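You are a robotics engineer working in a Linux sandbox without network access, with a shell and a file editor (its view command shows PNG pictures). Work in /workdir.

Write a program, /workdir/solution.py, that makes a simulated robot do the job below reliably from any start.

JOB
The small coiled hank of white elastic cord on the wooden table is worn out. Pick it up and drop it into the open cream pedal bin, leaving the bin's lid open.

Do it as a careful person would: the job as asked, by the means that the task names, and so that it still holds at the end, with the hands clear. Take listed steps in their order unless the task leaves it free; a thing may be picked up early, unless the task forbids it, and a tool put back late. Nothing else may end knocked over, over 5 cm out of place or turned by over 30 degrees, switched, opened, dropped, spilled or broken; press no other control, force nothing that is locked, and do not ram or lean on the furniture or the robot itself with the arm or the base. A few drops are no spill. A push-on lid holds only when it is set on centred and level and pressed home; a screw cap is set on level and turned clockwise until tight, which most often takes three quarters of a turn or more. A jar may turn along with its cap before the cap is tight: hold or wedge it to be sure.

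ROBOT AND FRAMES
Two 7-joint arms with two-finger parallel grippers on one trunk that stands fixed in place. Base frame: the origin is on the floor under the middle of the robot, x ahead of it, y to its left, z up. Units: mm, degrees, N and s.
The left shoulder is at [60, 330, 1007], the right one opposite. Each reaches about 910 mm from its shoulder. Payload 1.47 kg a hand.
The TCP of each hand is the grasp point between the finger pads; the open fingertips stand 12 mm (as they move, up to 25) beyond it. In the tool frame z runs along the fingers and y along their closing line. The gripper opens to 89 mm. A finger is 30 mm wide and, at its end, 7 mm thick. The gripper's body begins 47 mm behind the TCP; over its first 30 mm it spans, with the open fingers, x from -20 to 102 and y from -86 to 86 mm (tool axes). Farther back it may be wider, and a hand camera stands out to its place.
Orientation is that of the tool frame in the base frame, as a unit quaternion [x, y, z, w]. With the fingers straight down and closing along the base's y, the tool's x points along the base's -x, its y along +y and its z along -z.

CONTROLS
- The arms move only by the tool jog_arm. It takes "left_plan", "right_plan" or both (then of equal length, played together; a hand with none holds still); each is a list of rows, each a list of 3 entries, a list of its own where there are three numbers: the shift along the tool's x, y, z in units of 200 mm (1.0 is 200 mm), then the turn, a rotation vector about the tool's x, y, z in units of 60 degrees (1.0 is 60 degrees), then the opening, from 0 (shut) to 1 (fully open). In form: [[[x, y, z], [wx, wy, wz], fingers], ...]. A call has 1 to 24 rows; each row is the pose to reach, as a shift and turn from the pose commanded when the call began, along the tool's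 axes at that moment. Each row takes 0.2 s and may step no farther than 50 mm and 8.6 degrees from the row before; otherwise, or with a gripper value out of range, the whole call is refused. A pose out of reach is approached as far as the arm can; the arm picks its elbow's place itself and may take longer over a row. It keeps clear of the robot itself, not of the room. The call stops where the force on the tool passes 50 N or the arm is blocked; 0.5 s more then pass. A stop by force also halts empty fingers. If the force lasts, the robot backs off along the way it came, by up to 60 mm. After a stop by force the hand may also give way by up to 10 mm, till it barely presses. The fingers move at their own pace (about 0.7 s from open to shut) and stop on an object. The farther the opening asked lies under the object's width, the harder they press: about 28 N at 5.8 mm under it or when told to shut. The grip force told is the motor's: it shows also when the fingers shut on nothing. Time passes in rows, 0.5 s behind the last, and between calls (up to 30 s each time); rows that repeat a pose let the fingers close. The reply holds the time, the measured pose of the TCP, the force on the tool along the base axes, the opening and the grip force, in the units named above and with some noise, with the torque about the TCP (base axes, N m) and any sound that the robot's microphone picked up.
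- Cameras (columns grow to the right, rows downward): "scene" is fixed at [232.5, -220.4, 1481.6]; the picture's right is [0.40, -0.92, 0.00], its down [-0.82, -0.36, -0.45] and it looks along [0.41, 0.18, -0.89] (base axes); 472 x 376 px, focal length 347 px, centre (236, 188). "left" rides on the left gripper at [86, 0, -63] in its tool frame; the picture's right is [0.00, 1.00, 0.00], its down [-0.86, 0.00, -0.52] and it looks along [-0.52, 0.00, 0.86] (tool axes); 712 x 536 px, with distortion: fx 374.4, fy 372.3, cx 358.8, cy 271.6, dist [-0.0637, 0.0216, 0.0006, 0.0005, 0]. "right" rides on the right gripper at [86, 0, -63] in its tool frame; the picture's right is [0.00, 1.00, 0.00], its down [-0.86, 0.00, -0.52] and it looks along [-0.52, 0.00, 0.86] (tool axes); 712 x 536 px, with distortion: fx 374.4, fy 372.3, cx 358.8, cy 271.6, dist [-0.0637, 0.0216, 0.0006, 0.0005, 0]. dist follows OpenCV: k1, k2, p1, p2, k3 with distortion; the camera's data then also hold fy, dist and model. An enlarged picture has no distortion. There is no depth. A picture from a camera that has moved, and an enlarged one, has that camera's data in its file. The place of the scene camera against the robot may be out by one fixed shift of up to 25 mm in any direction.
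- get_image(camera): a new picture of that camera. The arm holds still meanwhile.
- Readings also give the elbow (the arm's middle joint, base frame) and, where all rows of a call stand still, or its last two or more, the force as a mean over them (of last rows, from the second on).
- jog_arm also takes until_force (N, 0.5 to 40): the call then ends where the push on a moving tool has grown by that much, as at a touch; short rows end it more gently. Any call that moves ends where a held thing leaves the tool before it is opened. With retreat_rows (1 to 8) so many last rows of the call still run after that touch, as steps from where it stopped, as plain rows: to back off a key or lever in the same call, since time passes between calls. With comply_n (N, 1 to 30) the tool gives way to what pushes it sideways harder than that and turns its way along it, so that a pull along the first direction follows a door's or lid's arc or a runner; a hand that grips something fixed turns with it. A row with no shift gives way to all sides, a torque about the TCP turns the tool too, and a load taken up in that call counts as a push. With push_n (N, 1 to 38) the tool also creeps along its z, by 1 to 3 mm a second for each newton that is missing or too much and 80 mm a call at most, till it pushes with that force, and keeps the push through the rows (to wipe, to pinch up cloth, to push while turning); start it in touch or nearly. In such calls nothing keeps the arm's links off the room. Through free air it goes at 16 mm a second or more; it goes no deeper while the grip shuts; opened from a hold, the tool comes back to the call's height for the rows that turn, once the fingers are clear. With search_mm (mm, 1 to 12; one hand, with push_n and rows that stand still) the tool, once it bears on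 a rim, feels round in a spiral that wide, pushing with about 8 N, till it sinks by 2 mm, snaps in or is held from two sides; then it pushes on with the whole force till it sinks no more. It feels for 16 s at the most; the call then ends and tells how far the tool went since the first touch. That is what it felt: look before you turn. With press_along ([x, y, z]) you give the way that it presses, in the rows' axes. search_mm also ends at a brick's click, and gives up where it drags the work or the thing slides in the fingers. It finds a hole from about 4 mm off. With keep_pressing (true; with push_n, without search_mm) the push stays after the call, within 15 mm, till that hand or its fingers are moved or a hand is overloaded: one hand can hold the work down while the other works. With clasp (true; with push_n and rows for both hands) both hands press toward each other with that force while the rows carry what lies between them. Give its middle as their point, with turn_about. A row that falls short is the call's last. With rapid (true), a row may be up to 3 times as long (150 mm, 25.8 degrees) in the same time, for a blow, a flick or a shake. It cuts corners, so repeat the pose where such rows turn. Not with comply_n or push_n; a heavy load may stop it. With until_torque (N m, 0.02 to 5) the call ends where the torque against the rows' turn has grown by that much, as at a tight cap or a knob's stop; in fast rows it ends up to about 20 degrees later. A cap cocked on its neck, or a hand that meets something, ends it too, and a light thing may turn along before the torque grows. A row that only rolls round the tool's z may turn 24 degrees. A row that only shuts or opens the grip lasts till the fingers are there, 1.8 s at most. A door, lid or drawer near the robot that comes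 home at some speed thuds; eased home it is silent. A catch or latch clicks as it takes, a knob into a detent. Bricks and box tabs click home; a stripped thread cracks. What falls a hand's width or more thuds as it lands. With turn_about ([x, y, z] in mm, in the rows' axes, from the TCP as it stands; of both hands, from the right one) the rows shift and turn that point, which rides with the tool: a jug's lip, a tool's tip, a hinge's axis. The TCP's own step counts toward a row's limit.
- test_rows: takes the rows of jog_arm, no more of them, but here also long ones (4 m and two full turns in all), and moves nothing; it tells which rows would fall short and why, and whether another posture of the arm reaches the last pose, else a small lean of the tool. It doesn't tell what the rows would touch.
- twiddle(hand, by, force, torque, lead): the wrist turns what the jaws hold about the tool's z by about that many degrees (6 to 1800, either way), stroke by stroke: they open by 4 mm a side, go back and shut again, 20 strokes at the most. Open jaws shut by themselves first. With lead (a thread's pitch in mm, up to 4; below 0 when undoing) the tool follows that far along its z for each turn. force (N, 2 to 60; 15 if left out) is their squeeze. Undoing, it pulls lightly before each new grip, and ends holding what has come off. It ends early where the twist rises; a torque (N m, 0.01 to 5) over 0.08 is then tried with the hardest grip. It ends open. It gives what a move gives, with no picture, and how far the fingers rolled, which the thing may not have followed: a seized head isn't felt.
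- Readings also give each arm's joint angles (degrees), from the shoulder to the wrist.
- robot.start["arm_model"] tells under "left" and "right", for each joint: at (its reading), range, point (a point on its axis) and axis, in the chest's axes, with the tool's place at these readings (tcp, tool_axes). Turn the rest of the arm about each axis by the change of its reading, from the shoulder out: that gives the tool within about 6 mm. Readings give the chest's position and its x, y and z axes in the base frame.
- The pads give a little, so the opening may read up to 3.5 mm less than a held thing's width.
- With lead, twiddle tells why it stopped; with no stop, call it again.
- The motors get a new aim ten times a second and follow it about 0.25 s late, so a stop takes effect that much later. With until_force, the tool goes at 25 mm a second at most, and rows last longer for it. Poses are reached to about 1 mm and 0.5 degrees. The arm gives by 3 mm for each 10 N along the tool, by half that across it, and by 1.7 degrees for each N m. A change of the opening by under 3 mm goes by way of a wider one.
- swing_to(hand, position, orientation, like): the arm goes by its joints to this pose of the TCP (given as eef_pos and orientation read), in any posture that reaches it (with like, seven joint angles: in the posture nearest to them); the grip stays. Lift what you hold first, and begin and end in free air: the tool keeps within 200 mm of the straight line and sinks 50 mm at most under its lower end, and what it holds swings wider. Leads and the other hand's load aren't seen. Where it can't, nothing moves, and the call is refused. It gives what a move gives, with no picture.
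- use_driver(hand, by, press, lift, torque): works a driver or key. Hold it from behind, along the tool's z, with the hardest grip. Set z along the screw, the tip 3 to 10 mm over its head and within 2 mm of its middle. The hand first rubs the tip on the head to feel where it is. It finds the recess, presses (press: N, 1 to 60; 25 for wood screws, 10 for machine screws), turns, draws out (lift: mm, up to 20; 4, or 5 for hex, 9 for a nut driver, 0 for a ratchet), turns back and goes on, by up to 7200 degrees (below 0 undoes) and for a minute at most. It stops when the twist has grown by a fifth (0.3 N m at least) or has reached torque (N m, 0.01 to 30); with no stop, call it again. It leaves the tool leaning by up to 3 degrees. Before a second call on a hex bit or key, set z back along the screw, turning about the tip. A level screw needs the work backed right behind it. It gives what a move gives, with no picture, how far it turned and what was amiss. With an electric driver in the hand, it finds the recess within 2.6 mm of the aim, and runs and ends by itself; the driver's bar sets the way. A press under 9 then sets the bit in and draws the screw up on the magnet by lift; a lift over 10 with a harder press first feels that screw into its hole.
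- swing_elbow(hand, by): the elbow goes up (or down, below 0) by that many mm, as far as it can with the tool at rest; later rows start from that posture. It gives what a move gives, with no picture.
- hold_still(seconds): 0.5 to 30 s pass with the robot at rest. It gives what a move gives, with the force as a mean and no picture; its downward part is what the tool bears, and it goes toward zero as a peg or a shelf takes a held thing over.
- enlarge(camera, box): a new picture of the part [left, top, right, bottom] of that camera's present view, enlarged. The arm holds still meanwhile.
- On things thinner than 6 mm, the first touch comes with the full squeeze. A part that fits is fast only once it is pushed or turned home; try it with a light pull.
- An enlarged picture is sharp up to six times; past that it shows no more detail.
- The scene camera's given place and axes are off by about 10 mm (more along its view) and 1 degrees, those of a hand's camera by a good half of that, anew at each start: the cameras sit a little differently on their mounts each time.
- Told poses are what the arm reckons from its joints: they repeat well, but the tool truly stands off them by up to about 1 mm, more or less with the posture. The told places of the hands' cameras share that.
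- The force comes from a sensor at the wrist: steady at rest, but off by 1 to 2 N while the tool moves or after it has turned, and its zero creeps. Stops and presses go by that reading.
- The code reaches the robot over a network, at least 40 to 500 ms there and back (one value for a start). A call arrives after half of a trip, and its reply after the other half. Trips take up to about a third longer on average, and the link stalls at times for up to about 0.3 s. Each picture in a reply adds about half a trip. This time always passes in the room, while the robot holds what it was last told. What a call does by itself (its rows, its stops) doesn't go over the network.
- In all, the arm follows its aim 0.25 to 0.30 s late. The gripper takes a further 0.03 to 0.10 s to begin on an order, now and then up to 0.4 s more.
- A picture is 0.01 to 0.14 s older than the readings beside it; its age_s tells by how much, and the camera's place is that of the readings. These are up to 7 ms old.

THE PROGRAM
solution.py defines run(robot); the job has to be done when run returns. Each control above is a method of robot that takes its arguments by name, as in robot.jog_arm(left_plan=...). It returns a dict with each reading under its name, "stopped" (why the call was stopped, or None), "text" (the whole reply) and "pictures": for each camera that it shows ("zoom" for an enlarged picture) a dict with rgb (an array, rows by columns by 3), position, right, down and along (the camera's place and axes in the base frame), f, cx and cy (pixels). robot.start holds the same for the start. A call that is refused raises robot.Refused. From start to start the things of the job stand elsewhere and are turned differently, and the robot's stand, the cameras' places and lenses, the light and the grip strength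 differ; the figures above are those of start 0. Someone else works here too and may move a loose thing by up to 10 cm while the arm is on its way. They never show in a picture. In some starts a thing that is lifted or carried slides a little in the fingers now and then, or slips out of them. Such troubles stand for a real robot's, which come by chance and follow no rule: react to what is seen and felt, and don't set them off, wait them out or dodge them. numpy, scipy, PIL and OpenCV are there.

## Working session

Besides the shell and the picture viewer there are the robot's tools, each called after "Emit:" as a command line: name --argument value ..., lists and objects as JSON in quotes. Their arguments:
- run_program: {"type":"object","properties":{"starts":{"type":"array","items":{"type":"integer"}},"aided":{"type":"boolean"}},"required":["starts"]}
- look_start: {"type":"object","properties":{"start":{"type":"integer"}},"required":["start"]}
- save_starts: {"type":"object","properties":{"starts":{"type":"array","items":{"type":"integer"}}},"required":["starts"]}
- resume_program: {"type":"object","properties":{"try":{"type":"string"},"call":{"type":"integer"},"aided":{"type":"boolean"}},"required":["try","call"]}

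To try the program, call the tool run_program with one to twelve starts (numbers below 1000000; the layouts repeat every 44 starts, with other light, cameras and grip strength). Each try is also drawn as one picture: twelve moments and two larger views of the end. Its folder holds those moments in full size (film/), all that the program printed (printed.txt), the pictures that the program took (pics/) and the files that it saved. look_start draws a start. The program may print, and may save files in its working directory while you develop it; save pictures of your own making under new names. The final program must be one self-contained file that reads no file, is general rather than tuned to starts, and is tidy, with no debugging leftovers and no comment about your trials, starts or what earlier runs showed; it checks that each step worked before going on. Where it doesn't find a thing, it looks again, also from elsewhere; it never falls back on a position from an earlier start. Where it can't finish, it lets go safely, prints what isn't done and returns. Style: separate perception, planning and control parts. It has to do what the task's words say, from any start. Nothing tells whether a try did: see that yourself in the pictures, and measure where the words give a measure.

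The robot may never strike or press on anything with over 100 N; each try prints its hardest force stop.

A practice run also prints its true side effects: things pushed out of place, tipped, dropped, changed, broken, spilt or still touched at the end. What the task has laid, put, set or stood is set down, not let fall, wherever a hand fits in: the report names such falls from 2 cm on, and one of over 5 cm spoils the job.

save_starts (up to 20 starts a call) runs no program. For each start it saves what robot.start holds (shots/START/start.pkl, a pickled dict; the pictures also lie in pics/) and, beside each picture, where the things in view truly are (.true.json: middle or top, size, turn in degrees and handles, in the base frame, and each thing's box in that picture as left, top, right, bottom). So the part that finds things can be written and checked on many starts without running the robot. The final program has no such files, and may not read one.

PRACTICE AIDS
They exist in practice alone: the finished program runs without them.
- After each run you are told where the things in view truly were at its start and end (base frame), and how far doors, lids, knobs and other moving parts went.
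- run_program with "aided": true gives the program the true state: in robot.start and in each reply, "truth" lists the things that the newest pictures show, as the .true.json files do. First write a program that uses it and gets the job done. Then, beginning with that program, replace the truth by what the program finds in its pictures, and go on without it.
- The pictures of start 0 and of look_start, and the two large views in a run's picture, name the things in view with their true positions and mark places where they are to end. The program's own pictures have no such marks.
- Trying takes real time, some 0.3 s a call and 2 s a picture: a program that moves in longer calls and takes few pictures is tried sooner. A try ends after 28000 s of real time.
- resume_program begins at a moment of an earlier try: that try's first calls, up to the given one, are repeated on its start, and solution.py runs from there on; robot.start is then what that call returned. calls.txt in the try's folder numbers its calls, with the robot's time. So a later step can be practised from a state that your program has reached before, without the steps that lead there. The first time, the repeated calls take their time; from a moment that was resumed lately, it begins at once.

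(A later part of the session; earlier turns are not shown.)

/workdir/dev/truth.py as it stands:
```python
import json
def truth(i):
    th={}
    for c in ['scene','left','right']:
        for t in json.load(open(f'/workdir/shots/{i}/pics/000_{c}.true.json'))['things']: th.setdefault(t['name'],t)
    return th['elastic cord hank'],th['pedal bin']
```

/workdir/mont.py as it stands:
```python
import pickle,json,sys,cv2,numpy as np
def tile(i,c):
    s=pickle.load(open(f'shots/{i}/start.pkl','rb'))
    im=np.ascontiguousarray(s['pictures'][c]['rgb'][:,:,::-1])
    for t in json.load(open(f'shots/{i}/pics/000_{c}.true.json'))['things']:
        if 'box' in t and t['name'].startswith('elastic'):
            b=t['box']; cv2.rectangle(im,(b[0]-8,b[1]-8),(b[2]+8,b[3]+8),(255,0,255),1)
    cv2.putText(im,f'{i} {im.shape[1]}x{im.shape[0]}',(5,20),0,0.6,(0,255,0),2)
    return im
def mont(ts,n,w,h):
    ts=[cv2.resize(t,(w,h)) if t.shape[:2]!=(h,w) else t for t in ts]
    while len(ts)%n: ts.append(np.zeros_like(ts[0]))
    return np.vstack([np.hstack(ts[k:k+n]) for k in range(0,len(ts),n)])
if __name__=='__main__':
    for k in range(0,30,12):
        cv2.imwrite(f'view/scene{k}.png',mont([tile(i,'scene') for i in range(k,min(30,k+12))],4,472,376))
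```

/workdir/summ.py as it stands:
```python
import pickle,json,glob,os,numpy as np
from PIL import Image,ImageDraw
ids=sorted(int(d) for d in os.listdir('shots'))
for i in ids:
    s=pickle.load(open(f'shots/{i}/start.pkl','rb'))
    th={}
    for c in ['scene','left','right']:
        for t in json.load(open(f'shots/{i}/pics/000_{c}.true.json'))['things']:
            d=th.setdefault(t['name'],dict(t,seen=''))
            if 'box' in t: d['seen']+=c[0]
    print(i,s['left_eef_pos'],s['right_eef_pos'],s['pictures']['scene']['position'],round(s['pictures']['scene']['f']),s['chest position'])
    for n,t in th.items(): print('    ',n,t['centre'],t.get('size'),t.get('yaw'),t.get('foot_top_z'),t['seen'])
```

```bash
cd /workdir; cat src/a_view.py src/b_stereo.py src/c_hank.py src/d_bin.py src/e_terrain.py
```

```text
# ---------------------------------------------------------------------------------------------- perception

class View:
    """A picture with its camera. A hand camera's view also has the tool's frame, its gap and its mounting error."""

    def __init__(self, picture, tool=None, gap=OPEN_GAP, shift=(0.0, 0.0, 0.0)):
        self.rgb = np.ascontiguousarray(picture["rgb"])
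        self.axes = np.array([picture["right"], picture["down"], picture["along"]], float)
        self.frame = Frame(np.array(picture["position"], float), self.axes.T)  # as told
        self.focal = np.array([picture["f"], picture.get("fy", picture["f"])], float)
        self.centre = np.array([picture["cx"], picture["cy"]], float)
        self.dist = np.array(picture.get("dist", np.zeros(5)), float)
        self.size = np.array(self.rgb.shape[1::-1])
        self.tool, self.gap, self.shift = tool, gap, np.array(shift, float)

    @property
    def origin(self):
        return self.frame.carry(self.shift)

    def project(self, points):
        """Pixels of base-frame points, far outside the picture for those behind or beside the lens."""
        local = (np.asarray(points, float) - self.origin) @ self.axes.T
        depth = np.maximum(local[..., 2], 0.2 * np.hypot(local[..., 0], local[..., 1]) + 1e-6)
        x, y = local[..., 0] / depth, local[..., 1] / depth
        r2 = np.minimum(x * x + y * y, 2)  # the lens model holds only within the picture
        k1, k2, p1, p2, k3 = self.dist
        gain = 1 + r2 * (k1 + r2 * (k2 + r2 * k3))
        u = x * gain + 2 * p1 * x * y + p2 * (r2 + 2 * x * x)
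        v = y * gain + 2 * p2 * x * y + p1 * (r2 + 2 * y * y)
        return np.stack([u, v], -1) * self.focal + self.centre

    def sample(self, image, points):
        """Values of an image of this view at a two-dimensional array of base-frame points."""
        return cv2.remap(image, self.project(points).astype(np.float32), None, cv2.INTER_LINEAR,
                         borderMode=cv2.BORDER_REPLICATE)

    def colours(self, points):
        return self.sample(self.rgb.astype(np.float32), points)

    def shows(self, points, margin=1.5):
        """Which of a two-dimensional array of points lie in the picture and not behind the camera's own hand."""
        mask = np.zeros(self.rgb.shape[:2], np.uint8)
        mask[2:-2, 2:-2] = 255
        if self.tool is not None:
            inner, half = self.gap / 2 - margin, FINGER_WIDTH / 2 + margin
            end = tip_beyond(self.gap) + margin
            section = [(inner, end), (inner + 8 + 2 * margin, end), (inner + 16 + 2 * margin, -6),
                       (inner + 45, -30), (inner, -30)]
            fingers = [[(x, side * y, z) for x in (half, -half) for y, z in section] for side in (1, -1)]
            palm = [(x, y, z) for x in (-20, 22 + margin) for y in (-75, 75) for z in (-44, -60)]
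            for part in (*fingers, palm):
                cv2.fillConvexPoly(mask, cv2.convexHull(self.project(self.tool.carry(part)).astype(np.int32)), 0)
        return self.sample(mask, points) == 255


def mounting_error(views):
    """How far a hand camera sits from its told place, along the picture's axes, or None if that isn't clear.

    It is the shift that best lays the outline of the opened fingertips on their dark image in these views.
    """
    view = views[-1]
    brightest = np.max([np.log(other.rgb.mean(2, dtype=np.float32) + 10) for other in views], axis=0)
    brightest = cv2.GaussianBlur(brightest, (0, 0), 1.0)
    pad, back, front = OPEN_GAP / 2, OPEN_GAP / 2 + 7.5, 12.0
    edges = np.array([((x, pad, TIP_OPEN - 0.5), (0, -1, 0)) for x in np.linspace(-11, 9, 6)]
                     + [((front, y, TIP_OPEN), (0.7, 0, 0.7)) for y in np.linspace(pad + 2.5, back - 1, 6)]
                     + [((front, back, z), (0, 1, 0)) for z in np.linspace(TIP_OPEN - 11, TIP_OPEN - 2, 4)])
    points, outward = np.concatenate([edges, edges * (1, -1, 1)]).transpose(1, 0, 2)
    shift, contrast = np.zeros(3), 0.0
    for reach, step, depth in ((18, 1.2, 1.2), (1.5, 0.25, 0.6)):
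        offsets = np.arange(-reach, reach + step / 2, step)
        shifts = shift + np.stack(np.meshgrid(offsets, offsets, offsets), -1).reshape(-1, 3)
        moved = ((shifts - view.shift) @ view.axes)[:, None]
        outside, inside = (view.sample(brightest, view.tool.carry(points + way * outward) - moved)
                           for way in (depth, -depth))
        contrasts = np.minimum(outside - inside, 1.3).mean(1)
        shift, contrast = shifts[contrasts.argmax()], contrasts.max()
    return shift if contrast > 0.3 else None


def stereo_points(first, second):
    """Surface points from two views of a hand camera that moved to its right between them."""
    base = np.linalg.norm(second.origin - first.origin)
    right = (second.origin - first.origin) / base
    down = np.cross(first.axes[2], right)
    down /= np.linalg.norm(down)
    focal, (width, height), reach = first.focal[0], first.size, 144
    u, v = np.meshgrid(np.arange(width + reach, dtype=np.float32), np.arange(height, dtype=np.float32))
    rays = np.stack([u - reach - width / 2, v - height / 2, np.full_like(u, focal)], -1) / focal
    rays = rays @ np.array([right, down, np.cross(right, down)])
    pair = [cv2.GaussianBlur(view.colours(view.origin + rays), (0, 0), 0.8) for view in (first, second)]
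    matcher = cv2.StereoSGBM_create(0, reach, 7, P1=600, P2=5000, disp12MaxDiff=1, preFilterCap=31, uniquenessRatio=12,
                                    speckleWindowSize=250, speckleRange=1, mode=cv2.STEREO_SGBM_MODE_HH)
    disparity = matcher.compute(*(image.astype(np.uint8) for image in pair)).astype(np.float32) / 16
    points = first.origin + rays * (focal * base / np.maximum(disparity, 1))[..., None]

    # Blank surfaces match anywhere, so only sizeable patches of matches whose fine detail agrees are kept.
    a, b = (grey - cv2.GaussianBlur(grey, (0, 0), 4) for grey in (image.mean(2) for image in pair))
    b = cv2.remap(b, u - disparity, v, cv2.INTER_LINEAR)
    ab, aa, bb = (cv2.blur(product, (13, 13)) for product in (a * b, a * a, b * b))
    sound = (ab > 0.6 * np.sqrt(np.abs(aa * bb))) & first.shows(points, margin=3) & second.shows(points, margin=3)
    patches, _ = cv2.filterSpeckles((16 * disparity * sound).astype(np.int16), 0, 400, 32)
    return points[patches > 16 * 4]


def turned(shape, yaw, side):
    return shape[..., :1] * level(yaw) + side * shape[..., 1:] * level(yaw + 90)


@dataclass
class Hank:
    centre: np.ndarray
    yaw: float
    side: int  # 1 the usual way up, -1 turned over
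    score: float = 0.0
    surroundings: np.ndarray = None  # surface points round it; None for bare table

    @property
    def outline(self):
        return self.centre + turned(HANK_OUTLINE, self.yaw, self.side)

    @property
    def ground(self):
        return self.centre[2] - HANK_THICKNESS / 2

    def relief(self, places):
        """How far the surface at these places near the hank stands above the ground that it lies on."""
        if self.surroundings is None:
            return np.zeros(places.shape[:-1])
        nearest = cKDTree(self.surroundings[:, :2]).query(places[..., :2], k=15)[1]
        return np.median(self.surroundings[nearest, 2], axis=-1) - self.ground

    def width(self, direction):
        return float(np.ptp(self.outline @ level(direction)))

    def lies_as(self, other, distance):
        return (span(self.centre, other.centre) < distance and self.side == other.side
                and abs(wrap(self.yaw - other.yaw)) < 15)


def pinkness(colours):
    return np.log(colours.astype(np.float32) + 15) @ np.float32([1, -2, 1])


def pink_spots(view, around, radius, count, least_strength):
    """Places and strengths of spots of the band's size, on the level of `around`, that are pinker than all round."""
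    step = max(radius / 400, 0.6)
    grid = level_grid(around, radius, step)
    pink = cv2.GaussianBlur(pinkness(view.colours(grid)), (0, 0), 1.5 / step)
    reach = round(10 / step)
    ring = cv2.circle(np.zeros((2 * reach + 1,) * 2, np.uint8), (reach, reach), reach, 1)
    background = np.maximum(cv2.dilate(pink, ring), np.median(pinkness(view.rgb)))
    strength = (pink - background) * (view.shows(grid) & (span(grid, around) < radius))
    peaks = (strength == ndimage.maximum_filter(strength, 3 * reach)) & (strength > least_strength)
    return sorted(zip(grid[peaks], strength[peaks]), key=lambda spot: -spot[1])[:count]


def fit_hank(view, spot):
    """Best pose of the hank's outline round a pink spot.

    The score is the share of the outline's pattern that colour and texture explain, whatever the hank lies on.
    """
    step, slack = 0.5, 7
    grid = level_grid(spot, 27, step)
    colours = view.colours(grid)
    log = np.log(cv2.GaussianBlur(colours, (0, 0), 1.2) + 15)
    detail = np.abs(np.log(colours[..., 1] + 15) - log[..., 1])
    features = np.dstack([log, np.sqrt(cv2.GaussianBlur(detail, (0, 0), 1.5))])
    used = (span(grid, spot) > 4.5) & (span(grid, spot) < 27) & view.shows(grid)
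    if used.sum() < 4000:
        return Hank(spot, 0.0, 1)
    samples = features[used] - features[used].mean(0)
    spread, directions = np.linalg.eigh(samples.T @ samples / len(samples))
    planes = np.zeros((5, *used.shape), np.float32)
    planes[:4, used] = (samples @ directions / np.sqrt(spread + 2e-5)).T
    planes[4] = used
    middle = len(used) // 2 - slack

    def fit(yaw, side):
        pattern = np.zeros((2 * middle + 1,) * 2, np.float32)
        corners = turned(HANK_OUTLINE - HANK_BAND, yaw, side)[:, :2] / step + middle
        cv2.fillPoly(pattern, [np.round(corners * 16).astype(np.int32)], 1.0, shift=4)
        means = np.array([cv2.matchTemplate(plane, pattern, cv2.TM_CCORR) for plane in planes]) / len(samples)
        scores = (means[:4] ** 2).sum(0) / np.maximum(means[4] * (1 - means[4]), 0.06)
        row, column = np.unravel_index(scores.argmax(), scores.shape)
        band = spot + step * np.array([column - slack, row - slack, 0])
        return Hank(band - turned(HANK_BAND, yaw, side), yaw, side, float(scores.max()))

    best = max((fit(yaw, side) for yaw in range(0, 360, 12) for side in (1, -1)), key=lambda hank: hank.score)
    return max((fit(best.yaw + turn, best.side) for turn in range(-8, 9, 2)), key=lambda hank: hank.score)


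def find_hank(view, around, radius):
    """The hank within `radius` of `around`, lying on that level, or None; a vivid band makes up for a poor outline."""
    fits = [(fit_hank(view, spot), strength) for spot, strength in pink_spots(view, around, radius, 4, 0.07)]
    hanks = [hank for hank, strength in fits if hank.score > (0.37 if strength > 0.36 else 0.55)]
    return max(hanks, key=lambda hank: hank.score, default=None)


@dataclass
class Bin:
    centre: np.ndarray  # the middle of the rim
    lid_side: float = None  # bearing of the upright lid from there; None where furniture hides it

    @property
    def rim(self):
        return self.centre + BIN_RADIUS * level(np.arange(0, 360, 3.0))

    @property
    def bottom(self):
        return at_height(self.centre, BIN_BOTTOM + HANK_THICKNESS / 2)

    @property
    def lid_edge(self):
        if self.lid_side is None:
            return np.empty((0, 3))
        turn = np.radians(np.arange(-20, 201, 3))[:, None]
        middle = at_height(self.centre + LID_OFFSET * level(self.lid_side), LID_LEVEL)
        return middle + BIN_RADIUS * (np.cos(turn) * level(self.lid_side + 90) + np.sin(turn) * UP)


def bin_mouths(view, around, radius, least_score):
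    """Middles of dark discs as wide and as high as the bin's mouth, the most convincing first."""
    step, pad = 4.0, 40
    grid = level_grid(at_height(around, BIN_HEIGHT), radius + pad * step, step)
    shown = view.shows(grid)
    light = np.log(cv2.GaussianBlur(view.colours(grid).mean(2), (0, 0), 0.7) + 8)
    dark = np.clip((np.log(np.percentile(view.rgb, 85)) - light - 0.7) / 0.6, 0, 1)

    def beside(image, angle, distance):
        x, y = pad + np.round(level(angle)[:2] * distance / step).astype(int)
        return image[y:y + len(image) - 2 * pad, x:x + len(image) - 2 * pad]

    total, count = 0.0, 0
    for angle in np.arange(0, 360, 7.5):
        inside = np.max([beside(light, angle, BIN_RADIUS - inset) for inset in (14, 24)], axis=0)
        outside = np.max([beside(light, angle, BIN_RADIUS + outset) for outset in (-2, 2, 8)], axis=0)
        visible = beside(shown, angle, BIN_RADIUS - 24) & beside(shown, angle, BIN_RADIUS + 8)
        total = total + visible * np.clip((outside - inside) / 0.7, 0, 1) * beside(dark, angle, BIN_RADIUS - 19)
        count = count + visible
    scores = cv2.GaussianBlur(total / np.maximum(count, 30), (0, 0), 0.8)
    peaks = (scores == ndimage.maximum_filter(scores, 41)) & (scores > least_score)
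    return list(grid[pad:-pad, pad:-pad][peaks][np.argsort(-scores[peaks])])


def confirm_bin(centre, points):
    """The bin with its lid's side, if the surface points show a raised rim round this mouth."""
    near = points[span(points, centre) < 2 * BIN_RADIUS]
    on_rim = (np.abs(span(near, centre) - BIN_RADIUS) < 25) & (np.abs(near[:, 2] - BIN_HEIGHT) < 60)
    if on_rim.sum() < 300:
        return None
    weights = (1, 1, 0.4)
    raised = cKDTree(near[near[:, 2] > BIN_HEIGHT + 50] * weights)

    def support(option):
        return np.clip(1 - raised.query(option.lid_edge * weights)[0] / 40, 0, 1).mean()

    best = max((Bin(centre, float(side)) for side in range(0, 360, 3)), key=support)
    return best if support(best) > 0.4 else Bin(centre)


def band_shows_in(bin_, view):
    return len(pink_spots(view, bin_.bottom, BIN_RADIUS, 1, 0.18)) > 0


def cord_has_come_into(bin_, before, after):
    """Whether something bright has appeared on the bin's bottom, off the shiny bar, between views from one place."""
    grid = level_grid(bin_.bottom, BIN_RADIUS, 0.5)
    old, new = (cv2.GaussianBlur(np.log(view.colours(grid).mean(2) + 8), (0, 0), 1.0) for view in (before, after))
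    inside = (span(grid, bin_.bottom) < BIN_RADIUS - 5) & before.shows(grid) & after.shows(grid)
    widened = cv2.dilate(old, np.ones((5, 5)))
    dull, gain = widened < np.median(old) + 0.4, new - widened - np.median(new - old)
    return np.count_nonzero(inside & dull & (gain > 0.2)) > 40


def hank_on_ground(view, points, around):
    """The hank in a view from above, at the height that the surface points give to the ground round it, or None."""
    hank = find_hank(view, around, 400)
    if hank is None:
        return None
    points = points[(span(points, hank.centre) < 100) & (np.abs(points[:, 2] - around[2]) < 80)]
    heights = points[span(points, hank.centre) < 40, 2]
    if len(heights) < 100:
        return None
    hank = find_hank(view, at_height(hank.centre, np.median(heights) + HANK_THICKNESS / 2), 60)
    return hank and replace(hank, surroundings=points)


def table_plane(points, height):
    """Slopes and offset of the bare table top near this height, or None if the points show too little of it."""
    flat = points[np.abs(points[:, 2] - height) < 30][::7]
    if len(flat) < 4000:
        return None
    terms = np.c_[flat[:, :2], np.ones(len(flat))]
    errors = flat[:, 2] - np.percentile(flat[:, 2], 25)
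    for tolerance in (5, 4, 3, 3, 2):
        close = np.abs(errors) < tolerance
        plane = np.linalg.lstsq(terms[close], flat[close, 2], rcond=None)[0]
        errors = flat[:, 2] - terms @ plane
    return plane


def table_level(points, hank):
    """Height of the bare table top at the hank, which may lie higher, on something else."""
    plane = table_plane(points, hank.ground)
    return hank.ground if plane is None else float(hank.centre[:2] @ plane[:2] + plane[2])


def levelled(points, table_height):
    """The points, set so that the table top is level and at this height if they show enough of it."""
    plane = table_plane(points, table_height)
    return points if plane is None else points + (table_height - points[:, :2] @ plane[:2] - plane[2])[:, None] * UP


class Terrain:
    """A height map of the room in front of the robot; everything counts as solid down to the floor."""
    CELL = 10.0
    CORNER = np.array([0.0, -1000.0])
    SHAPE = (140, 200)
    OWN_TRUNK = 210.0  # what lies behind this x is the robot itself
    BRINK = 100.0  # a hank that slips nearer than this to the table's edge may bounce off it

    def __init__(self, clouds, bin_, table_height):
        self.bin, self.tight_spot = bin_, None
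        self.cells = np.stack([*(np.indices(self.SHAPE) * self.CELL + self.CORNER[:, None, None]),
                               np.full(self.SHAPE, table_height)], -1)
        self.top = np.zeros(self.SHAPE)
        self.bare = np.zeros(self.SHAPE, bool)
        for points in clouds:
            self._add(levelled(points[points[:, 0] > self.OWN_TRUNK], table_height), table_height)
        self.table = self._convex_part(np.abs(self.top - table_height) < 25)
        self.top[self.table] = np.maximum(self.top[self.table], table_height)
        self.bare = ndimage.binary_closing(self.bare, iterations=3) & self.table & (self.top < table_height + 8)
        for edge in (bin_.rim, bin_.lid_edge):
            np.maximum.at(self.top, self.index(edge), edge[:, 2])
        self._sphere_floors = {}

    def index(self, points):
        cells = np.round((np.asarray(points)[..., :2] - self.CORNER) / self.CELL).astype(int)
        return tuple(np.clip(cells[..., axis], 0, self.SHAPE[axis] - 1) for axis in (0, 1))

    def _add(self, points, table_height):
        """Enter one cloud, apart from the bin, whose shape is known."""
        points = points[(span(points, self.bin.centre) > 220) | (points[:, 2] > LID_LEVEL + BIN_RADIUS + 50)]
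        cell = np.ravel_multi_index(self.index(points), self.SHAPE)
        order = np.lexsort((-points[:, 2], cell))
        cells, first, count = np.unique(cell[order], return_index=True, return_counts=True)
        cells, tops = cells[count > 8], points[order[first[count > 8] + 8], 2]
        self.top.flat[cells] = np.maximum(self.top.flat[cells], tops)
        self.bare.flat[cells] |= np.abs(tops - table_height) < 5

    def _convex_part(self, mask):
        labels, count = ndimage.label(ndimage.binary_opening(mask))
        hull = np.zeros(self.SHAPE, np.uint8)
        if count:
            largest = labels == 1 + np.bincount(labels.ravel())[1:].argmax()
            cv2.fillConvexPoly(hull, cv2.convexHull(cv2.findNonZero(largest.astype(np.uint8))), 1)
        return hull > 0

    def _lowest_centres(self, radius):
        if radius not in self._sphere_floors:
            reach = int(radius / self.CELL)
            squares = radius ** 2 - (self.CELL ** 2 * (np.indices((2 * reach + 1,) * 2) - reach) ** 2).sum(0)
            self._sphere_floors[radius] = ndimage.grey_dilation(self.top, footprint=squares > 0,
                                                                structure=np.sqrt(np.abs(squares)))
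        return self._sphere_floors[radius]

    def clears(self, centres, radius):
        """Which spheres of this radius stay off everything; round the tight spot they give up most of their margin."""
        cells, heights = self.index(centres), centres[..., 2]
        clear = heights > self._lowest_centres(radius)[cells]
        if self.tight_spot is not None:
            clear |= (span(centres, self.tight_spot) < 100) & (heights > self._lowest_centres(radius - 15)[cells])
        return clear

    def depth_in(self, region):
        return ndimage.distance_transform_edt(region) * self.CELL

    def slip_risk(self):
        """How bad it is if the hank slips above each cell: harmless on bare table or in the bin, worst on the floor."""
        risk = np.interp(self.depth_in(self.table), (10, 50, self.BRINK), (1.0, 0.35, 0.06))
        risk += self.table * np.interp(self.depth_in(self.bare | ~self.table), (20, 60), (0.2, 0))
        return np.where(span(self.cells, self.bin.centre) < BIN_RADIUS - 30, 0.06, risk)
```

```bash
cd /workdir; cat dev/t56.py; echo ------; cat dev/t55.py; echo -----; cat dev/lib.py; echo ----; cat dev/summ.py; echo ---; cat dev/dbg.py
```

```text
from lib import *
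from scipy.signal import lfilter
import re
def terr(p):
    T=Terrain.__new__(Terrain); T.__dict__.update(p['terrain']); T.bin=Bin(**p['bin']); T._sphere_floors={}; return T
def smooth(rows):
    P=np.array([[*q.tip,q.heading,q.tilt] for q in rows+[rows[-1]]*4]); t=np.arange(0,.2*(len(P)-1),.01)
    A=np.c_[[np.interp(t,np.arange(len(P))*.2,P[:,k]) for k in range(5)]].T-P[0]; a=np.exp(-.01/.11)
    for _ in range(2): A=lfilter([1-a],[1,-a],A,axis=0)
    A+=P[0]; return Pose(A[:,:3],A[:,3],A[:,4])
# the hand as points: fingertips, palm, camera
TIP=[(x,y,0) for x in (-15,15) for y in (-20,20)]
BODY=[(x,y,-72) for x in (-20,40,102) for y in (-60,0,60)]+[(x,y,-45) for x in (-15,15) for y in (-50,50)]
def clearance(S,T):
    solid=T.cells[T.top>700].copy(); solid[:,2]=T.top[T.top>700]; tree=cKDTree(solid[:,:2]); out=[]
    for pts in (TIP,BODY):
        W=(S.tip[:,None]+np.einsum('nij,kj->nki',S.axes,np.array(pts,float))).reshape(-1,3)
        d,i=tree.query(W[:,:2]); d=(d-5).clip(0); dz=W[:,2]-solid[i,2]
        out.append(np.where(d>0,np.hypot(d,dz.clip(0)),dz).min())
    return out
if __name__=='__main__':
  R=[]
  for st,r in runs(56,57,58,63):
    tr=open(r+'/trace.txt').read()
    if not re.search(r'dash\(.*True',tr): continue
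    p=pickle.load(open(r+'/plans.pkl','rb'))[-1]; T=terr(p); P=[Pose(**q) for q in p['poses']]
    b=next(i for i,q in enumerate(P) if span(q.tip,P[-1].tip)<1); n=int(re.findall(r'dash\(\w+, \[(\d+):',tr)[-1]); D=P[b-n+1:b+1]
    R.append((*np.round(clearance(smooth([D[0],*D[3:-1:3],D[-1]]),T)).astype(int).tolist(),st))
  print(sorted(R))
------
import t54,numpy as np
from t54 import *
def design(gap,D,h,knee,step,zend):
    s=np.array([-D,750.+h]); C=np.array([s,[knee,750.+h],[gap+125,zend]])
    d=np.r_[0,np.cumsum(np.linalg.norm(np.diff(C,axis=0),axis=1))]; u=np.r_[np.arange(step,d[-1],step),d[-1]]
    X=traj([list(p) for p in np.c_[np.interp(u,d,C[:,0]),np.interp(u,d,C[:,1])]],s); V=np.gradient(X,dt,axis=0); fl,fg=outcome(X,V,gap); sp=np.linalg.norm(V,axis=1)
    xa=np.linspace(-140,-D,12); fa=outcome(np.c_[xa,xa*0+750+h],np.c_[xa*0+180,xa*0],gap)[0].mean()*(140-D)
    return np.array([(fl.sum()*dt+fa/180+1.3*fl[:3].mean()),fg.sum()*dt,((fl*sp).sum()*dt+fa),(fg*sp).sum()*dt,(X[X[:,0]<30,1]-750).min()])
t54.design=design
for knee in (48,65):
  for z in (640,600,560,520): show(f'k{knee} z{z}',100,45,knee,148,z)
for z in (640,560): print(z,np.array([design(gap,100,45,55,148,z) for gap in (20,60,110,160,220)]).round(2))
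-----
from ld import *
import time
for f in sorted(glob.glob('/workdir/src/[0a-q]*.py')): exec(compile(open(f).read(),f,'exec'))
def Tool(last,h): return Frame(np.array(last[h+'_eef_pos']),Rotation.from_quat(last[h+'_orientation']).as_matrix())
def V(d,h=None,shift=(0,0,0)): return View(d['pic'],Tool(d['last'],h) if h else None,d['last'][h+'_finger_gap'] if h else 55,shift)
HK='elastic cord hank'
def draw(T,plan=None,hank=None,s=3):
    c=cv2.applyColorMap(np.interp(T.top,[0,700,740,770,1000],[0,70,100,180,255]).astype(np.uint8),cv2.COLORMAP_TURBO)[:,:,::-1].copy()
    c[T.table&~T.bare]=c[T.table&~T.bare]*.6
    c=cv2.resize(c,None,fx=s,fy=s,interpolation=cv2.INTER_NEAREST)
    px=lambda p:(int((p[1]-T.CORNER[1]+5)/10*s),int((p[0]-T.CORNER[0]+5)/10*s))
    if plan:
        for p in plan.poses: cv2.line(c,px(p.tip),px(p.tip+level(p.heading)*(15+p.tilt*2)),(255,255,255),1); cv2.circle(c,px(p.tip),2,(255,0,0),-1)
    return np.ascontiguousarray(c[::-1,::-1][20*s:-10*s,15*s:-30*s])
----
import re,sys,glob
for n in sys.argv[1:]:
  for r in sorted(glob.glob(f'/workdir/runs/{int(n):03d}_start*'),key=lambda r:int(r.split('start')[1])):
    L=open(r+'/trace.txt').read().split('\n'); o=[]; last=''
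    for l in L:
        s=l.strip()
        if 'jog_arm' in s: last=re.search(r'gap (\S+) gf (\S+)',s).expand(r'\1/\2')
        if s.startswith('plan_job'):
            m=re.search(r'Plan\((\w)\w*>(\w)\w* cost (\S+) n \d+ Pose\(\[[^]]*\] (\S+) (\S+)\)\.\.Pose\(\[.*?([\d.]+) *\] (\S+) (\S+)\)',s)
            o.append(f'\n     '+','.join(x.split('.')[0] for x in re.search(r'Hank\(\[([^]]*)',s)[1].split())+f' {m[1]}{"" if m[2]=="N" else ">"+m[2]} c{m[3]} h{m[4]} t{m[5]} z{float(m[6]):.0f} t{m[8][:-1]}' if m else 'NOPLAN')
        for k,v in (('pick_up -> False','PICKFAIL'),('drop -> False','DROPFAIL'),('drop -> True','ok'),('bin_still_there -> False','BINMOVED'),('shows_in_bin -> False','notinbin')):
            if s.startswith(k): o.append(v)
        if s.startswith(('band_shows','cord_has')): o.append(s[:4]+'+-'[s.endswith('False')])
        if s.startswith('pinch('): o.append(f'pinch {last}'+'!'*s.endswith('False'))
        if s.startswith('touch_down') and s.endswith('None'): o.append('NOTOUCH')
        if s.startswith('plan_travel') and s.endswith('None'): o.append('NOTRAVEL')
        if 'REFUSED' in s: o.append('REFUSED')
        if 'held thing left' in s: o.append('LEFT@'+re.search(r'\[[^]]*\]',s)[0])
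        elif 'stopped' in s and 'force on the tool changed' not in s: o.append('STOP:'+s[s.index('stopped'):][:70])
        if s.startswith('follow') and s.endswith('False') and 'stopped' not in prev: o.append('SHORT')
        if re.match(r'find_hank.* 28\.5\]',s): o.append('('+s[-8:].strip(')')+')')
        if 'leant' in s: o.append('LEANT:'+s[s.index('leant')-20:][:60])
        prev=s
    print(r.split('/')[-1],f"surveys {sum('survey(' in l for l in L)}",' '.join(o))
---


# ======================= DEBUG (not part of the final program)
import pickle, time
np.set_printoptions(precision=1, suppress=True, linewidth=200)
_LOG=[]; _TR=open('trace.txt','w')
def _t(*a): print(*a,file=_TR,flush=True)
def _short(v):
    if isinstance(v,Hank): return f'Hank({v.centre} yaw {wrap(v.yaw):.0f} side {v.side} sc {v.score:.2f})'
    if isinstance(v,Pose): return f'Pose({v.tip} {v.heading:.0f} {v.tilt:.0f})'
    if isinstance(v,Plan): return f'Plan({v.hand}>{v.next_hand} cost {v.cost:.2f} n {len(v.poses)} {_short(v.poses[0])}..{_short(v.poses[-1])})'
    if isinstance(v,Bin): return f'Bin({v.centre} {v.lid_side})'
    if isinstance(v,Arm): return v.hand
    if isinstance(v,(list,tuple)): return '['+', '.join(_short(x) for x in v)+']' if len(v)<4 else f'[{len(v)}: ..{_short(v[-1])}]'
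    if isinstance(v,np.ndarray): return str(v) if v.size<8 else f'arr{v.shape}'
    if isinstance(v,(float,np.floating)): return f'{v:.1f}'
    if isinstance(v,(View,Terrain,Job)): return ''
    return str(v)
_D=[0]
def _trace(f,name,pre=False,keep=False):
    def g(*a,**k):
        s=f"{'  '*_D[0]}{name}({', '.join(x for x in map(_short,a) if x)})"
        if pre: _t(s+' ...')
        _D[0]+=1
        try: r=f(*a,**k)
        finally: _D[0]-=1
        _t((f"{'  '*_D[0]}{name}" if pre else s)+' -> '+_short(r))
        if keep: _LOG.append((name,[x.__dict__ if isinstance(x,(Hank,Terrain)) else None for x in a][0:1],None))
        return r
    return g
for _n in ['find_hank','confirm_bin','bin_mouths','plan_job','plan_travel','table_level','band_shows_in','cord_has_come_into']: globals()[_n]=_trace(globals()[_n],_n)
for _n in ['survey','find_bin','look_for_hank','pick_up','nudge','set_down','relay','drop','bin_still_there','shows_in_bin']: setattr(Job,_n,_trace(getattr(Job,_n),_n,True))
for _n in ['follow','dash','touch_down','pinch','holds']: setattr(Arm,_n,_trace(getattr(Arm,_n),_n))
class _Spy:
    def __init__(s,r): s.r=r; s.start=r.start; s.Refused=r.Refused; s.n=0; s.last={k:v for k,v in r.start.items() if k!='pictures'}
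    def __getattr__(s,name):
        def call(**k):
            s.n+=1
            try: L=getattr(s.r,name)(**k)
            except s.r.Refused as e: _t('  '*_D[0]+f'#{s.n} {name} REFUSED {e}'); raise
            if name in('get_image','enlarge'):
                _LOG.append((s.n,name,k,L,s.last)); _t('  '*_D[0]+f"#{s.n} {name} {k} "+' '.join(f"T[{t['name'][:3]} {t.get('centre')} {t.get('yaw')}]" for t in L.get('truth',[]) if t['name'][:3] in('ela','ped')))
            else:
                s.last={a:b for a,b in L.items() if a!='pictures'}
                h=s.h=k.get('hand') or ([a[:-5] for a in k if a.endswith('_plan')]+[s.__dict__.get('h','left')])[0]
                ex=[l for l in L['text'].split('\n') if not l.startswith(('left_','right_','chest','time_s')) and 'joints allow' not in l]
                _t('  '*_D[0]+f"#{s.n} t{L['time_s']} {name} {h} n{len(k.get(h+'_plan',[]))} {L[h+'_eef_pos']} ask {k[h+'_plan'][-1][2]*88.9 if h+'_plan' in k else 0:.1f} gap {L[h+'_finger_gap']} gf {L[h+'_grip_force']} F {L[h+'_force']} el {np.round(L[h+'_elbow'])} {(L['stopped'] or '')[:70]} {[e for e in ex if not e.startswith('stopped')] or ''}")
            return L
        return call
_run=run
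def run(robot):
    try: _run(_Spy(robot))
    finally: pickle.dump(_LOG,open('log.pkl','wb'))
_PL=[]; _pj=plan_job
def plan_job(hank,terrain,*a):
    p=_pj(hank,terrain,*a)
    _PL.append(dict(hank=dict(hank.__dict__),terrain={k:v for k,v in terrain.__dict__.items() if k not in('bin','_sphere_floors')},bin=dict(terrain.bin.__dict__),args=[a[0]],poses=p and [dict(q.__dict__) for q in p.poses]))
    pickle.dump(_PL,open('plans.pkl','wb')); return p
```

```bash
cd /workdir; cat dev/t54.py; cat dev/sub.py; cat dev/ld.py; cd dev; python t55.py
```

```text
import numpy as np, itertools
from scipy.signal import lfilter
rng=np.random.default_rng(0); g=9810; dt=.01; N=60
def traj(rows,start):
    P=np.array([start]+rows+[rows[-1]]*5,float); t=np.arange(0,.2*(len(P)-1),dt)
    A=np.c_[[np.interp(t,np.arange(len(P))*.2,P[:,k]) for k in (0,1)]].T-start
    a=np.exp(-dt/.11)
    for _ in range(2): A=lfilter([1-a],[1,-a],A,axis=0)
    return A+start
def outcome(X,V,gap):
    # X: (n,2) x from table edge, z ; returns p_floor,p_flag
    n=len(X); ang=rng.uniform(0,6.28,(n,N)); sp=rng.uniform(0,300,(n,N))
    vx=V[:,:1]+sp*np.cos(ang); vy=sp*np.sin(ang); vz=V[:,1:]+0*sp; x=X[:,:1]; z=X[:,1:]
    ft=lambda z,vz,zt:(vz+np.sqrt(np.maximum(vz**2+2*g*(z-zt),0)))/g
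    t=ft(z,vz,750); xt=x+vx*t; ont=(xt<0)&(z>750)
    v2=vx*rng.uniform(.5,1,(n,N)); stop=xt+np.sign(v2)*v2**2/(2*.5*g)+rng.uniform(0,1.2,(n,N))*(z-750)*np.cos(rng.uniform(0,6.28,(n,N)))
    stay=ont&(stop<0); ve=np.sqrt(2*.5*g*np.maximum(stop,0))
    t=ft(z,vz,345); L=np.where(ont,ve*.287,x+vx*t); Y=vy*t
    inb=np.hypot(L-gap-125,Y)<115
    pf=np.interp(z,(630,790),(0,.7))
    return (~stay&~inb).mean(1),((~stay&inb)*pf).mean(1)
def design(gap,D,h,knee,step,aimin,zend,even):
    s=np.array([-D,750.+h]); k=np.array([knee,750.+h]); a=np.array([gap+aimin,640.]); e=np.array([gap+125,zend])
    if a[0]<knee+100: a[0]=knee+100
    rows=[]; C=[s,k,a]+[e]*(zend<640)
    if knee<=-D: C.pop(1)
    if even:
        d=np.r_[0,np.cumsum(np.linalg.norm(np.diff(C,axis=0),axis=1))]; u=np.r_[np.arange(step,d[-1],step),d[-1]]
        rows=[list(p) for p in np.c_[np.interp(u,d,np.array(C)[:,0]),np.interp(u,d,np.array(C)[:,1])]]
    else:
        for p,q in zip(C,C[1:]):
            m=int(np.ceil(np.linalg.norm(q-p)/step-1e-6)); rows+=[list(p+(q-p)*(i+1)/m) for i in range(m)]
    X=traj(rows,s); V=np.gradient(X,dt,axis=0); fl,fg=outcome(X,V,gap); sp=np.linalg.norm(V,axis=1)
    clear=(X[X[:,0]<30,1]-750).min()
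    # slow approach from 140 mm inside + dwell
    xa=np.linspace(-140,-D,12); fa=outcome(np.c_[xa,xa*0+750+h],np.c_[xa*0+180,xa*0],gap)[0].mean()*(140-D)
    return np.array([(fl.sum()*dt+fa/180+1.3*fl[:3].mean()),fg.sum()*dt,((fl*sp).sum()*dt+fa),(fg*sp).sum()*dt,clear])
def show(name,*a):
    R=np.array([design(gap,*a) for gap in (20,60,110,160,220)]); m=R.mean(0)
    print(f'{name:34s} time floor {m[0]:.3f} flag {m[1]:.3f} sum {m[0]+m[1]:.3f} | dist floor {m[2]:.0f} flag {m[3]:.0f} sum {m[2]+m[3]:.0f} | clear {R[:,4].min():.0f}')
if __name__=='__main__':
    show('now',100,45,32,122,125,640,True)
    for D,h,knee in ((100,45,48),(100,30,48),(70,30,60),(70,45,30),(70,45,78),(100,20,80),(130,45,18)):
        for aimin,zend in ((125,640),(125,560),(60,560)):
            show(f'D{D} h{h} k{knee} in{aimin} z{zend}',D,h,knee,148,aimin,zend,True)
def sub(f,a,b):
    f='/workdir/src/'+f; s=open(f).read(); assert s.count(a)==1,(f,s.count(a),a); open(f,'w').write(s.replace(a,b))
def between(f,a,b,new):
    f='/workdir/src/'+f; s=open(f).read(); i=s.index(a); j=s.index(b,i+1) if b else len(s); open(f,'w').write(s[:i]+new+s[j:])
import pickle,glob,numpy as np,cv2,sys
sys.path.insert(0,'/workdir'); sys.path.insert(0,'/workdir/dev')
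from mont import mont
from truth import truth
np.set_printoptions(precision=1,suppress=True,linewidth=200)
def load(run):
    out={}
    for tag,c,rep,last in pickle.load(open(run+'/log.pkl','rb')):
        out[tag]=dict(pic=rep['pictures'][c],last=last,truth={t['name']:t for t in rep.get('truth',[])})
    return out
def runs(*ns):
    return sorted(((int(r.split('start')[1]),r) for n in ns for r in glob.glob(f'/workdir/runs/{n:03d}_start*')))
def save(name,ts,n,w,h): cv2.imwrite(f'/workdir/view/{name}.png',mont([np.ascontiguousarray(t[:,:,::-1]) for t in ts],n,w,h))
def label(im,s):
    im=np.ascontiguousarray(im).copy(); cv2.putText(im,str(s),(4,18),0,.55,(0,255,0),2); return im
k48 z640                           time floor 0.086 flag 0.260 sum 0.346 | dist floor 46 flag 118 sum 164 | clear 15
k48 z600                           time floor 0.097 flag 0.176 sum 0.273 | dist floor 53 flag 100 sum 153 | clear 9
k48 z560                           time floor 0.107 flag 0.152 sum 0.260 | dist floor 58 flag 88 sum 146 | clear 8
k48 z520                           time floor 0.119 flag 0.137 sum 0.256 | dist floor 65 flag 79 sum 144 | clear 4
k65 z640                           time floor 0.086 flag 0.267 sum 0.353 | dist floor 46 flag 121 sum 167 | clear 17
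k65 z600                           time floor 0.097 flag 0.185 sum 0.282 | dist floor 52 flag 104 sum 156 | clear 13
k65 z560                           time floor 0.105 flag 0.161 sum 0.266 | dist floor 56 flag 92 sum 149 | clear 12
k65 z520                           time floor 0.117 flag 0.145 sum 0.262 | dist floor 63 flag 82 sum 146 | clear 11
640 [[0.0000e+00 2.9000e-01 9.5000e-01 1.1589e+02 1.5710e+01]
 [1.0000e-02 3.0000e-01 5.0700e+00 1.2752e+02 2.1900e+01]
 [6.0000e-02 2.8000e-01 2.9080e+01 1.2798e+02 2.7630e+01]
 [1.4000e-01 2.3000e-01 7.3330e+01 1.1758e+02 3.0130e+01]
 [2.3000e-01 2.2000e-01 1.2690e+02 1.0569e+02 3.2450e+01]]
560 [[0.0000e+00 2.0000e-01 8.7000e-01 1.0494e+02 9.7100e+00]
 [2.0000e-02 2.0000e-01 8.6100e+00 1.0876e+02 1.5360e+01]
 [8.0000e-02 1.7000e-01 4.0430e+01 9.8610e+01 2.1070e+01]
 [1.7000e-01 1.2000e-01 9.0440e+01 7.7030e+01 2.3460e+01]
 [2.7000e-01 8.0000e-02 1.5199e+02 5.6190e+01 2.8240e+01]]
```

```bash
cd /workdir; for r in runs/063_start145 runs/063_start150 runs/058_start116 runs/058_start137 runs/058_start136 runs/057_start116; do echo == $r; grep -n -B3 -A3 'dash(' $r/trace.txt | cut -c1-260 | tail -9; done; ls runs/063_start145
```

```text
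== runs/063_start145
598-  follow(right, [6: ..Pose([ 850.  -160.   793.5] -6 25)]) -> True
599-  holds(right) -> True
600-    #337 t532.4 jog_arm right n4 [723.0, -291.1, 678.2] ask 22.7 gap 25.5 gf 0.7 F [-0.9, -0.4, -1.5] el [ 314. -230. 1125.] stopped in row 4 (right hand): the held thing left the tool; the comma ['heard: thud']
601:  dash(right, [8: ..Pose([ 726. -300.  639.] -30 25)]) -> False
602-    #338 t533.4 jog_arm right n2 [724.3, -290.6, 680.3] ask 22.7 gap 22.9 gf 0.0 F [-0.4, -0.1, -0.1] el [ 314. -229. 1125.]  
603-  holds(right) -> False
604-  #339 t535.0 jog_arm right n3 [724.3, -290.5, 680.3] ask 55.0 gap 54.8 gf 0.0 F [-0.3, 0.1, -0.2] el [ 314. -229. 1125.]  
== runs/063_start150
305-  follow(left, []) -> True
306-  holds(left) -> True
307-    #172 t253.3 jog_arm left n4 [550.1, 92.4, 818.9] ask 22.3 gap 22.0 gf 0.1 F [-2.6, -4.2, 1.6] el [ 215.  263. 1252.] stopped in row 3 (left hand): the held thing left the tool; the comman ['heard: thud, thud']
308:  dash(left, [10: ..Pose([402.  88. 639.] -18 0)]) -> False
309-    #173 t254.5 jog_arm left n2 [549.1, 98.4, 807.8] ask 22.3 gap 22.0 gf 0.0 F [-0.2, 0.0, 0.1] el [ 218.  262. 1250.]  ['heard: thud']
310-  holds(left) -> False
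311-  #174 t255.9 jog_arm left n3 [549.1, 98.4, 807.8] ask 55.0 gap 54.9 gf 0.0 F [-0.3, 0.2, 0.1] el [ 218.  262. 1250.]  
== runs/058_start116
104-  follow(left, [Pose([750.7 128.1 790.5] -66 15), Pose([720.3 134.1 790.5] -72 15), Pose([690.  140.  790.5] -78 15)]) -> True
105-  holds(left) -> True
106-    #63 t95.6 jog_arm left n4 [432.5, 80.0, 706.0] ask 22.6 gap 22.0 gf 0.0 F [-6.4, -0.2, -4.0] el [ 236.  275. 1241.] stopped in row 4 (left hand): the held thing left the tool; the comman ['heard: thud']
107:  dash(left, [10: ..Pose([378.  64. 639.] -126 5)]) -> False
108-    #64 t96.7 jog_arm left n2 [439.5, 79.9, 708.7] ask 22.6 gap 22.3 gf 0.0 F [0.0, 0.3, 0.1] el [ 236.  275. 1241.]  
109-  holds(left) -> False
110-  #65 t98.5 jog_arm left n3 [439.5, 79.9, 708.7] ask 55.0 gap 55.1 gf 0.1 F [-0.1, 0.4, 0.2] el [ 236.  275. 1241.]  
== runs/058_start137
107-  follow(left, [6: ..Pose([680.   60.  794.8] -24 10)]) -> True
108-  holds(left) -> True
109-    #66 t103.5 jog_arm left n5 [372.7, -224.7, 664.8] ask 22.5 gap 22.0 gf 0.1 F [-0.4, -0.1, -0.1] el [ 167.   83. 1133.] stopped in row 5 (left hand): the held thing left the tool; the comman ['heard: thud']
110:  dash(left, [12: ..Pose([ 374. -232.  639.] -24 10)]) -> False
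111-    #67 t104.6 jog_arm left n2 [373.2, -224.3, 664.5] ask 22.5 gap 22.0 gf 0.1 F [-0.1, 0.0, 0.1] el [ 167.   83. 1133.]  
112-  holds(left) -> False
113-  #68 t107.0 jog_arm left n3 [372.6, -225.2, 664.6] ask 55.0 gap 54.9 gf 0.1 F [-0.1, -0.1, 0.0] el [ 167.   82. 1133.]  
== runs/058_start136
106-  follow(left, [Pose([770.   60.  793.9] -12 10)]) -> True
107-  holds(left) -> True
108-    #65 t100.1 jog_arm left n5 [634.6, -80.4, 806.4] ask 22.5 gap 21.3 gf 0.5 F [0.9, -6.1, 10.8] el [ 263.  190. 1173.] stopped in row 4 (left hand): the held thing left the tool; the comman ['heard: thud']
109:  dash(left, [11: ..Pose([ 506. -192.  639.] -24 15)]) -> False
110-    #66 t101.3 jog_arm left n2 [625.5, -73.6, 780.7] ask 22.5 gap 22.0 gf 0.1 F [-0.5, 0.1, -0.1] el [ 265.  186. 1167.]  ['heard: thud']
111-  holds(left) -> False
112-  #67 t102.9 jog_arm left n3 [625.6, -73.6, 780.5] ask 55.0 gap 55.1 gf 0.0 F [-0.7, 0.0, -0.2] el [ 265.  186. 1167.]  
== runs/057_start116
calls.txt
film
film.png
log.pkl
pics
plans.pkl
printed.txt
solution.py
trace.txt
```

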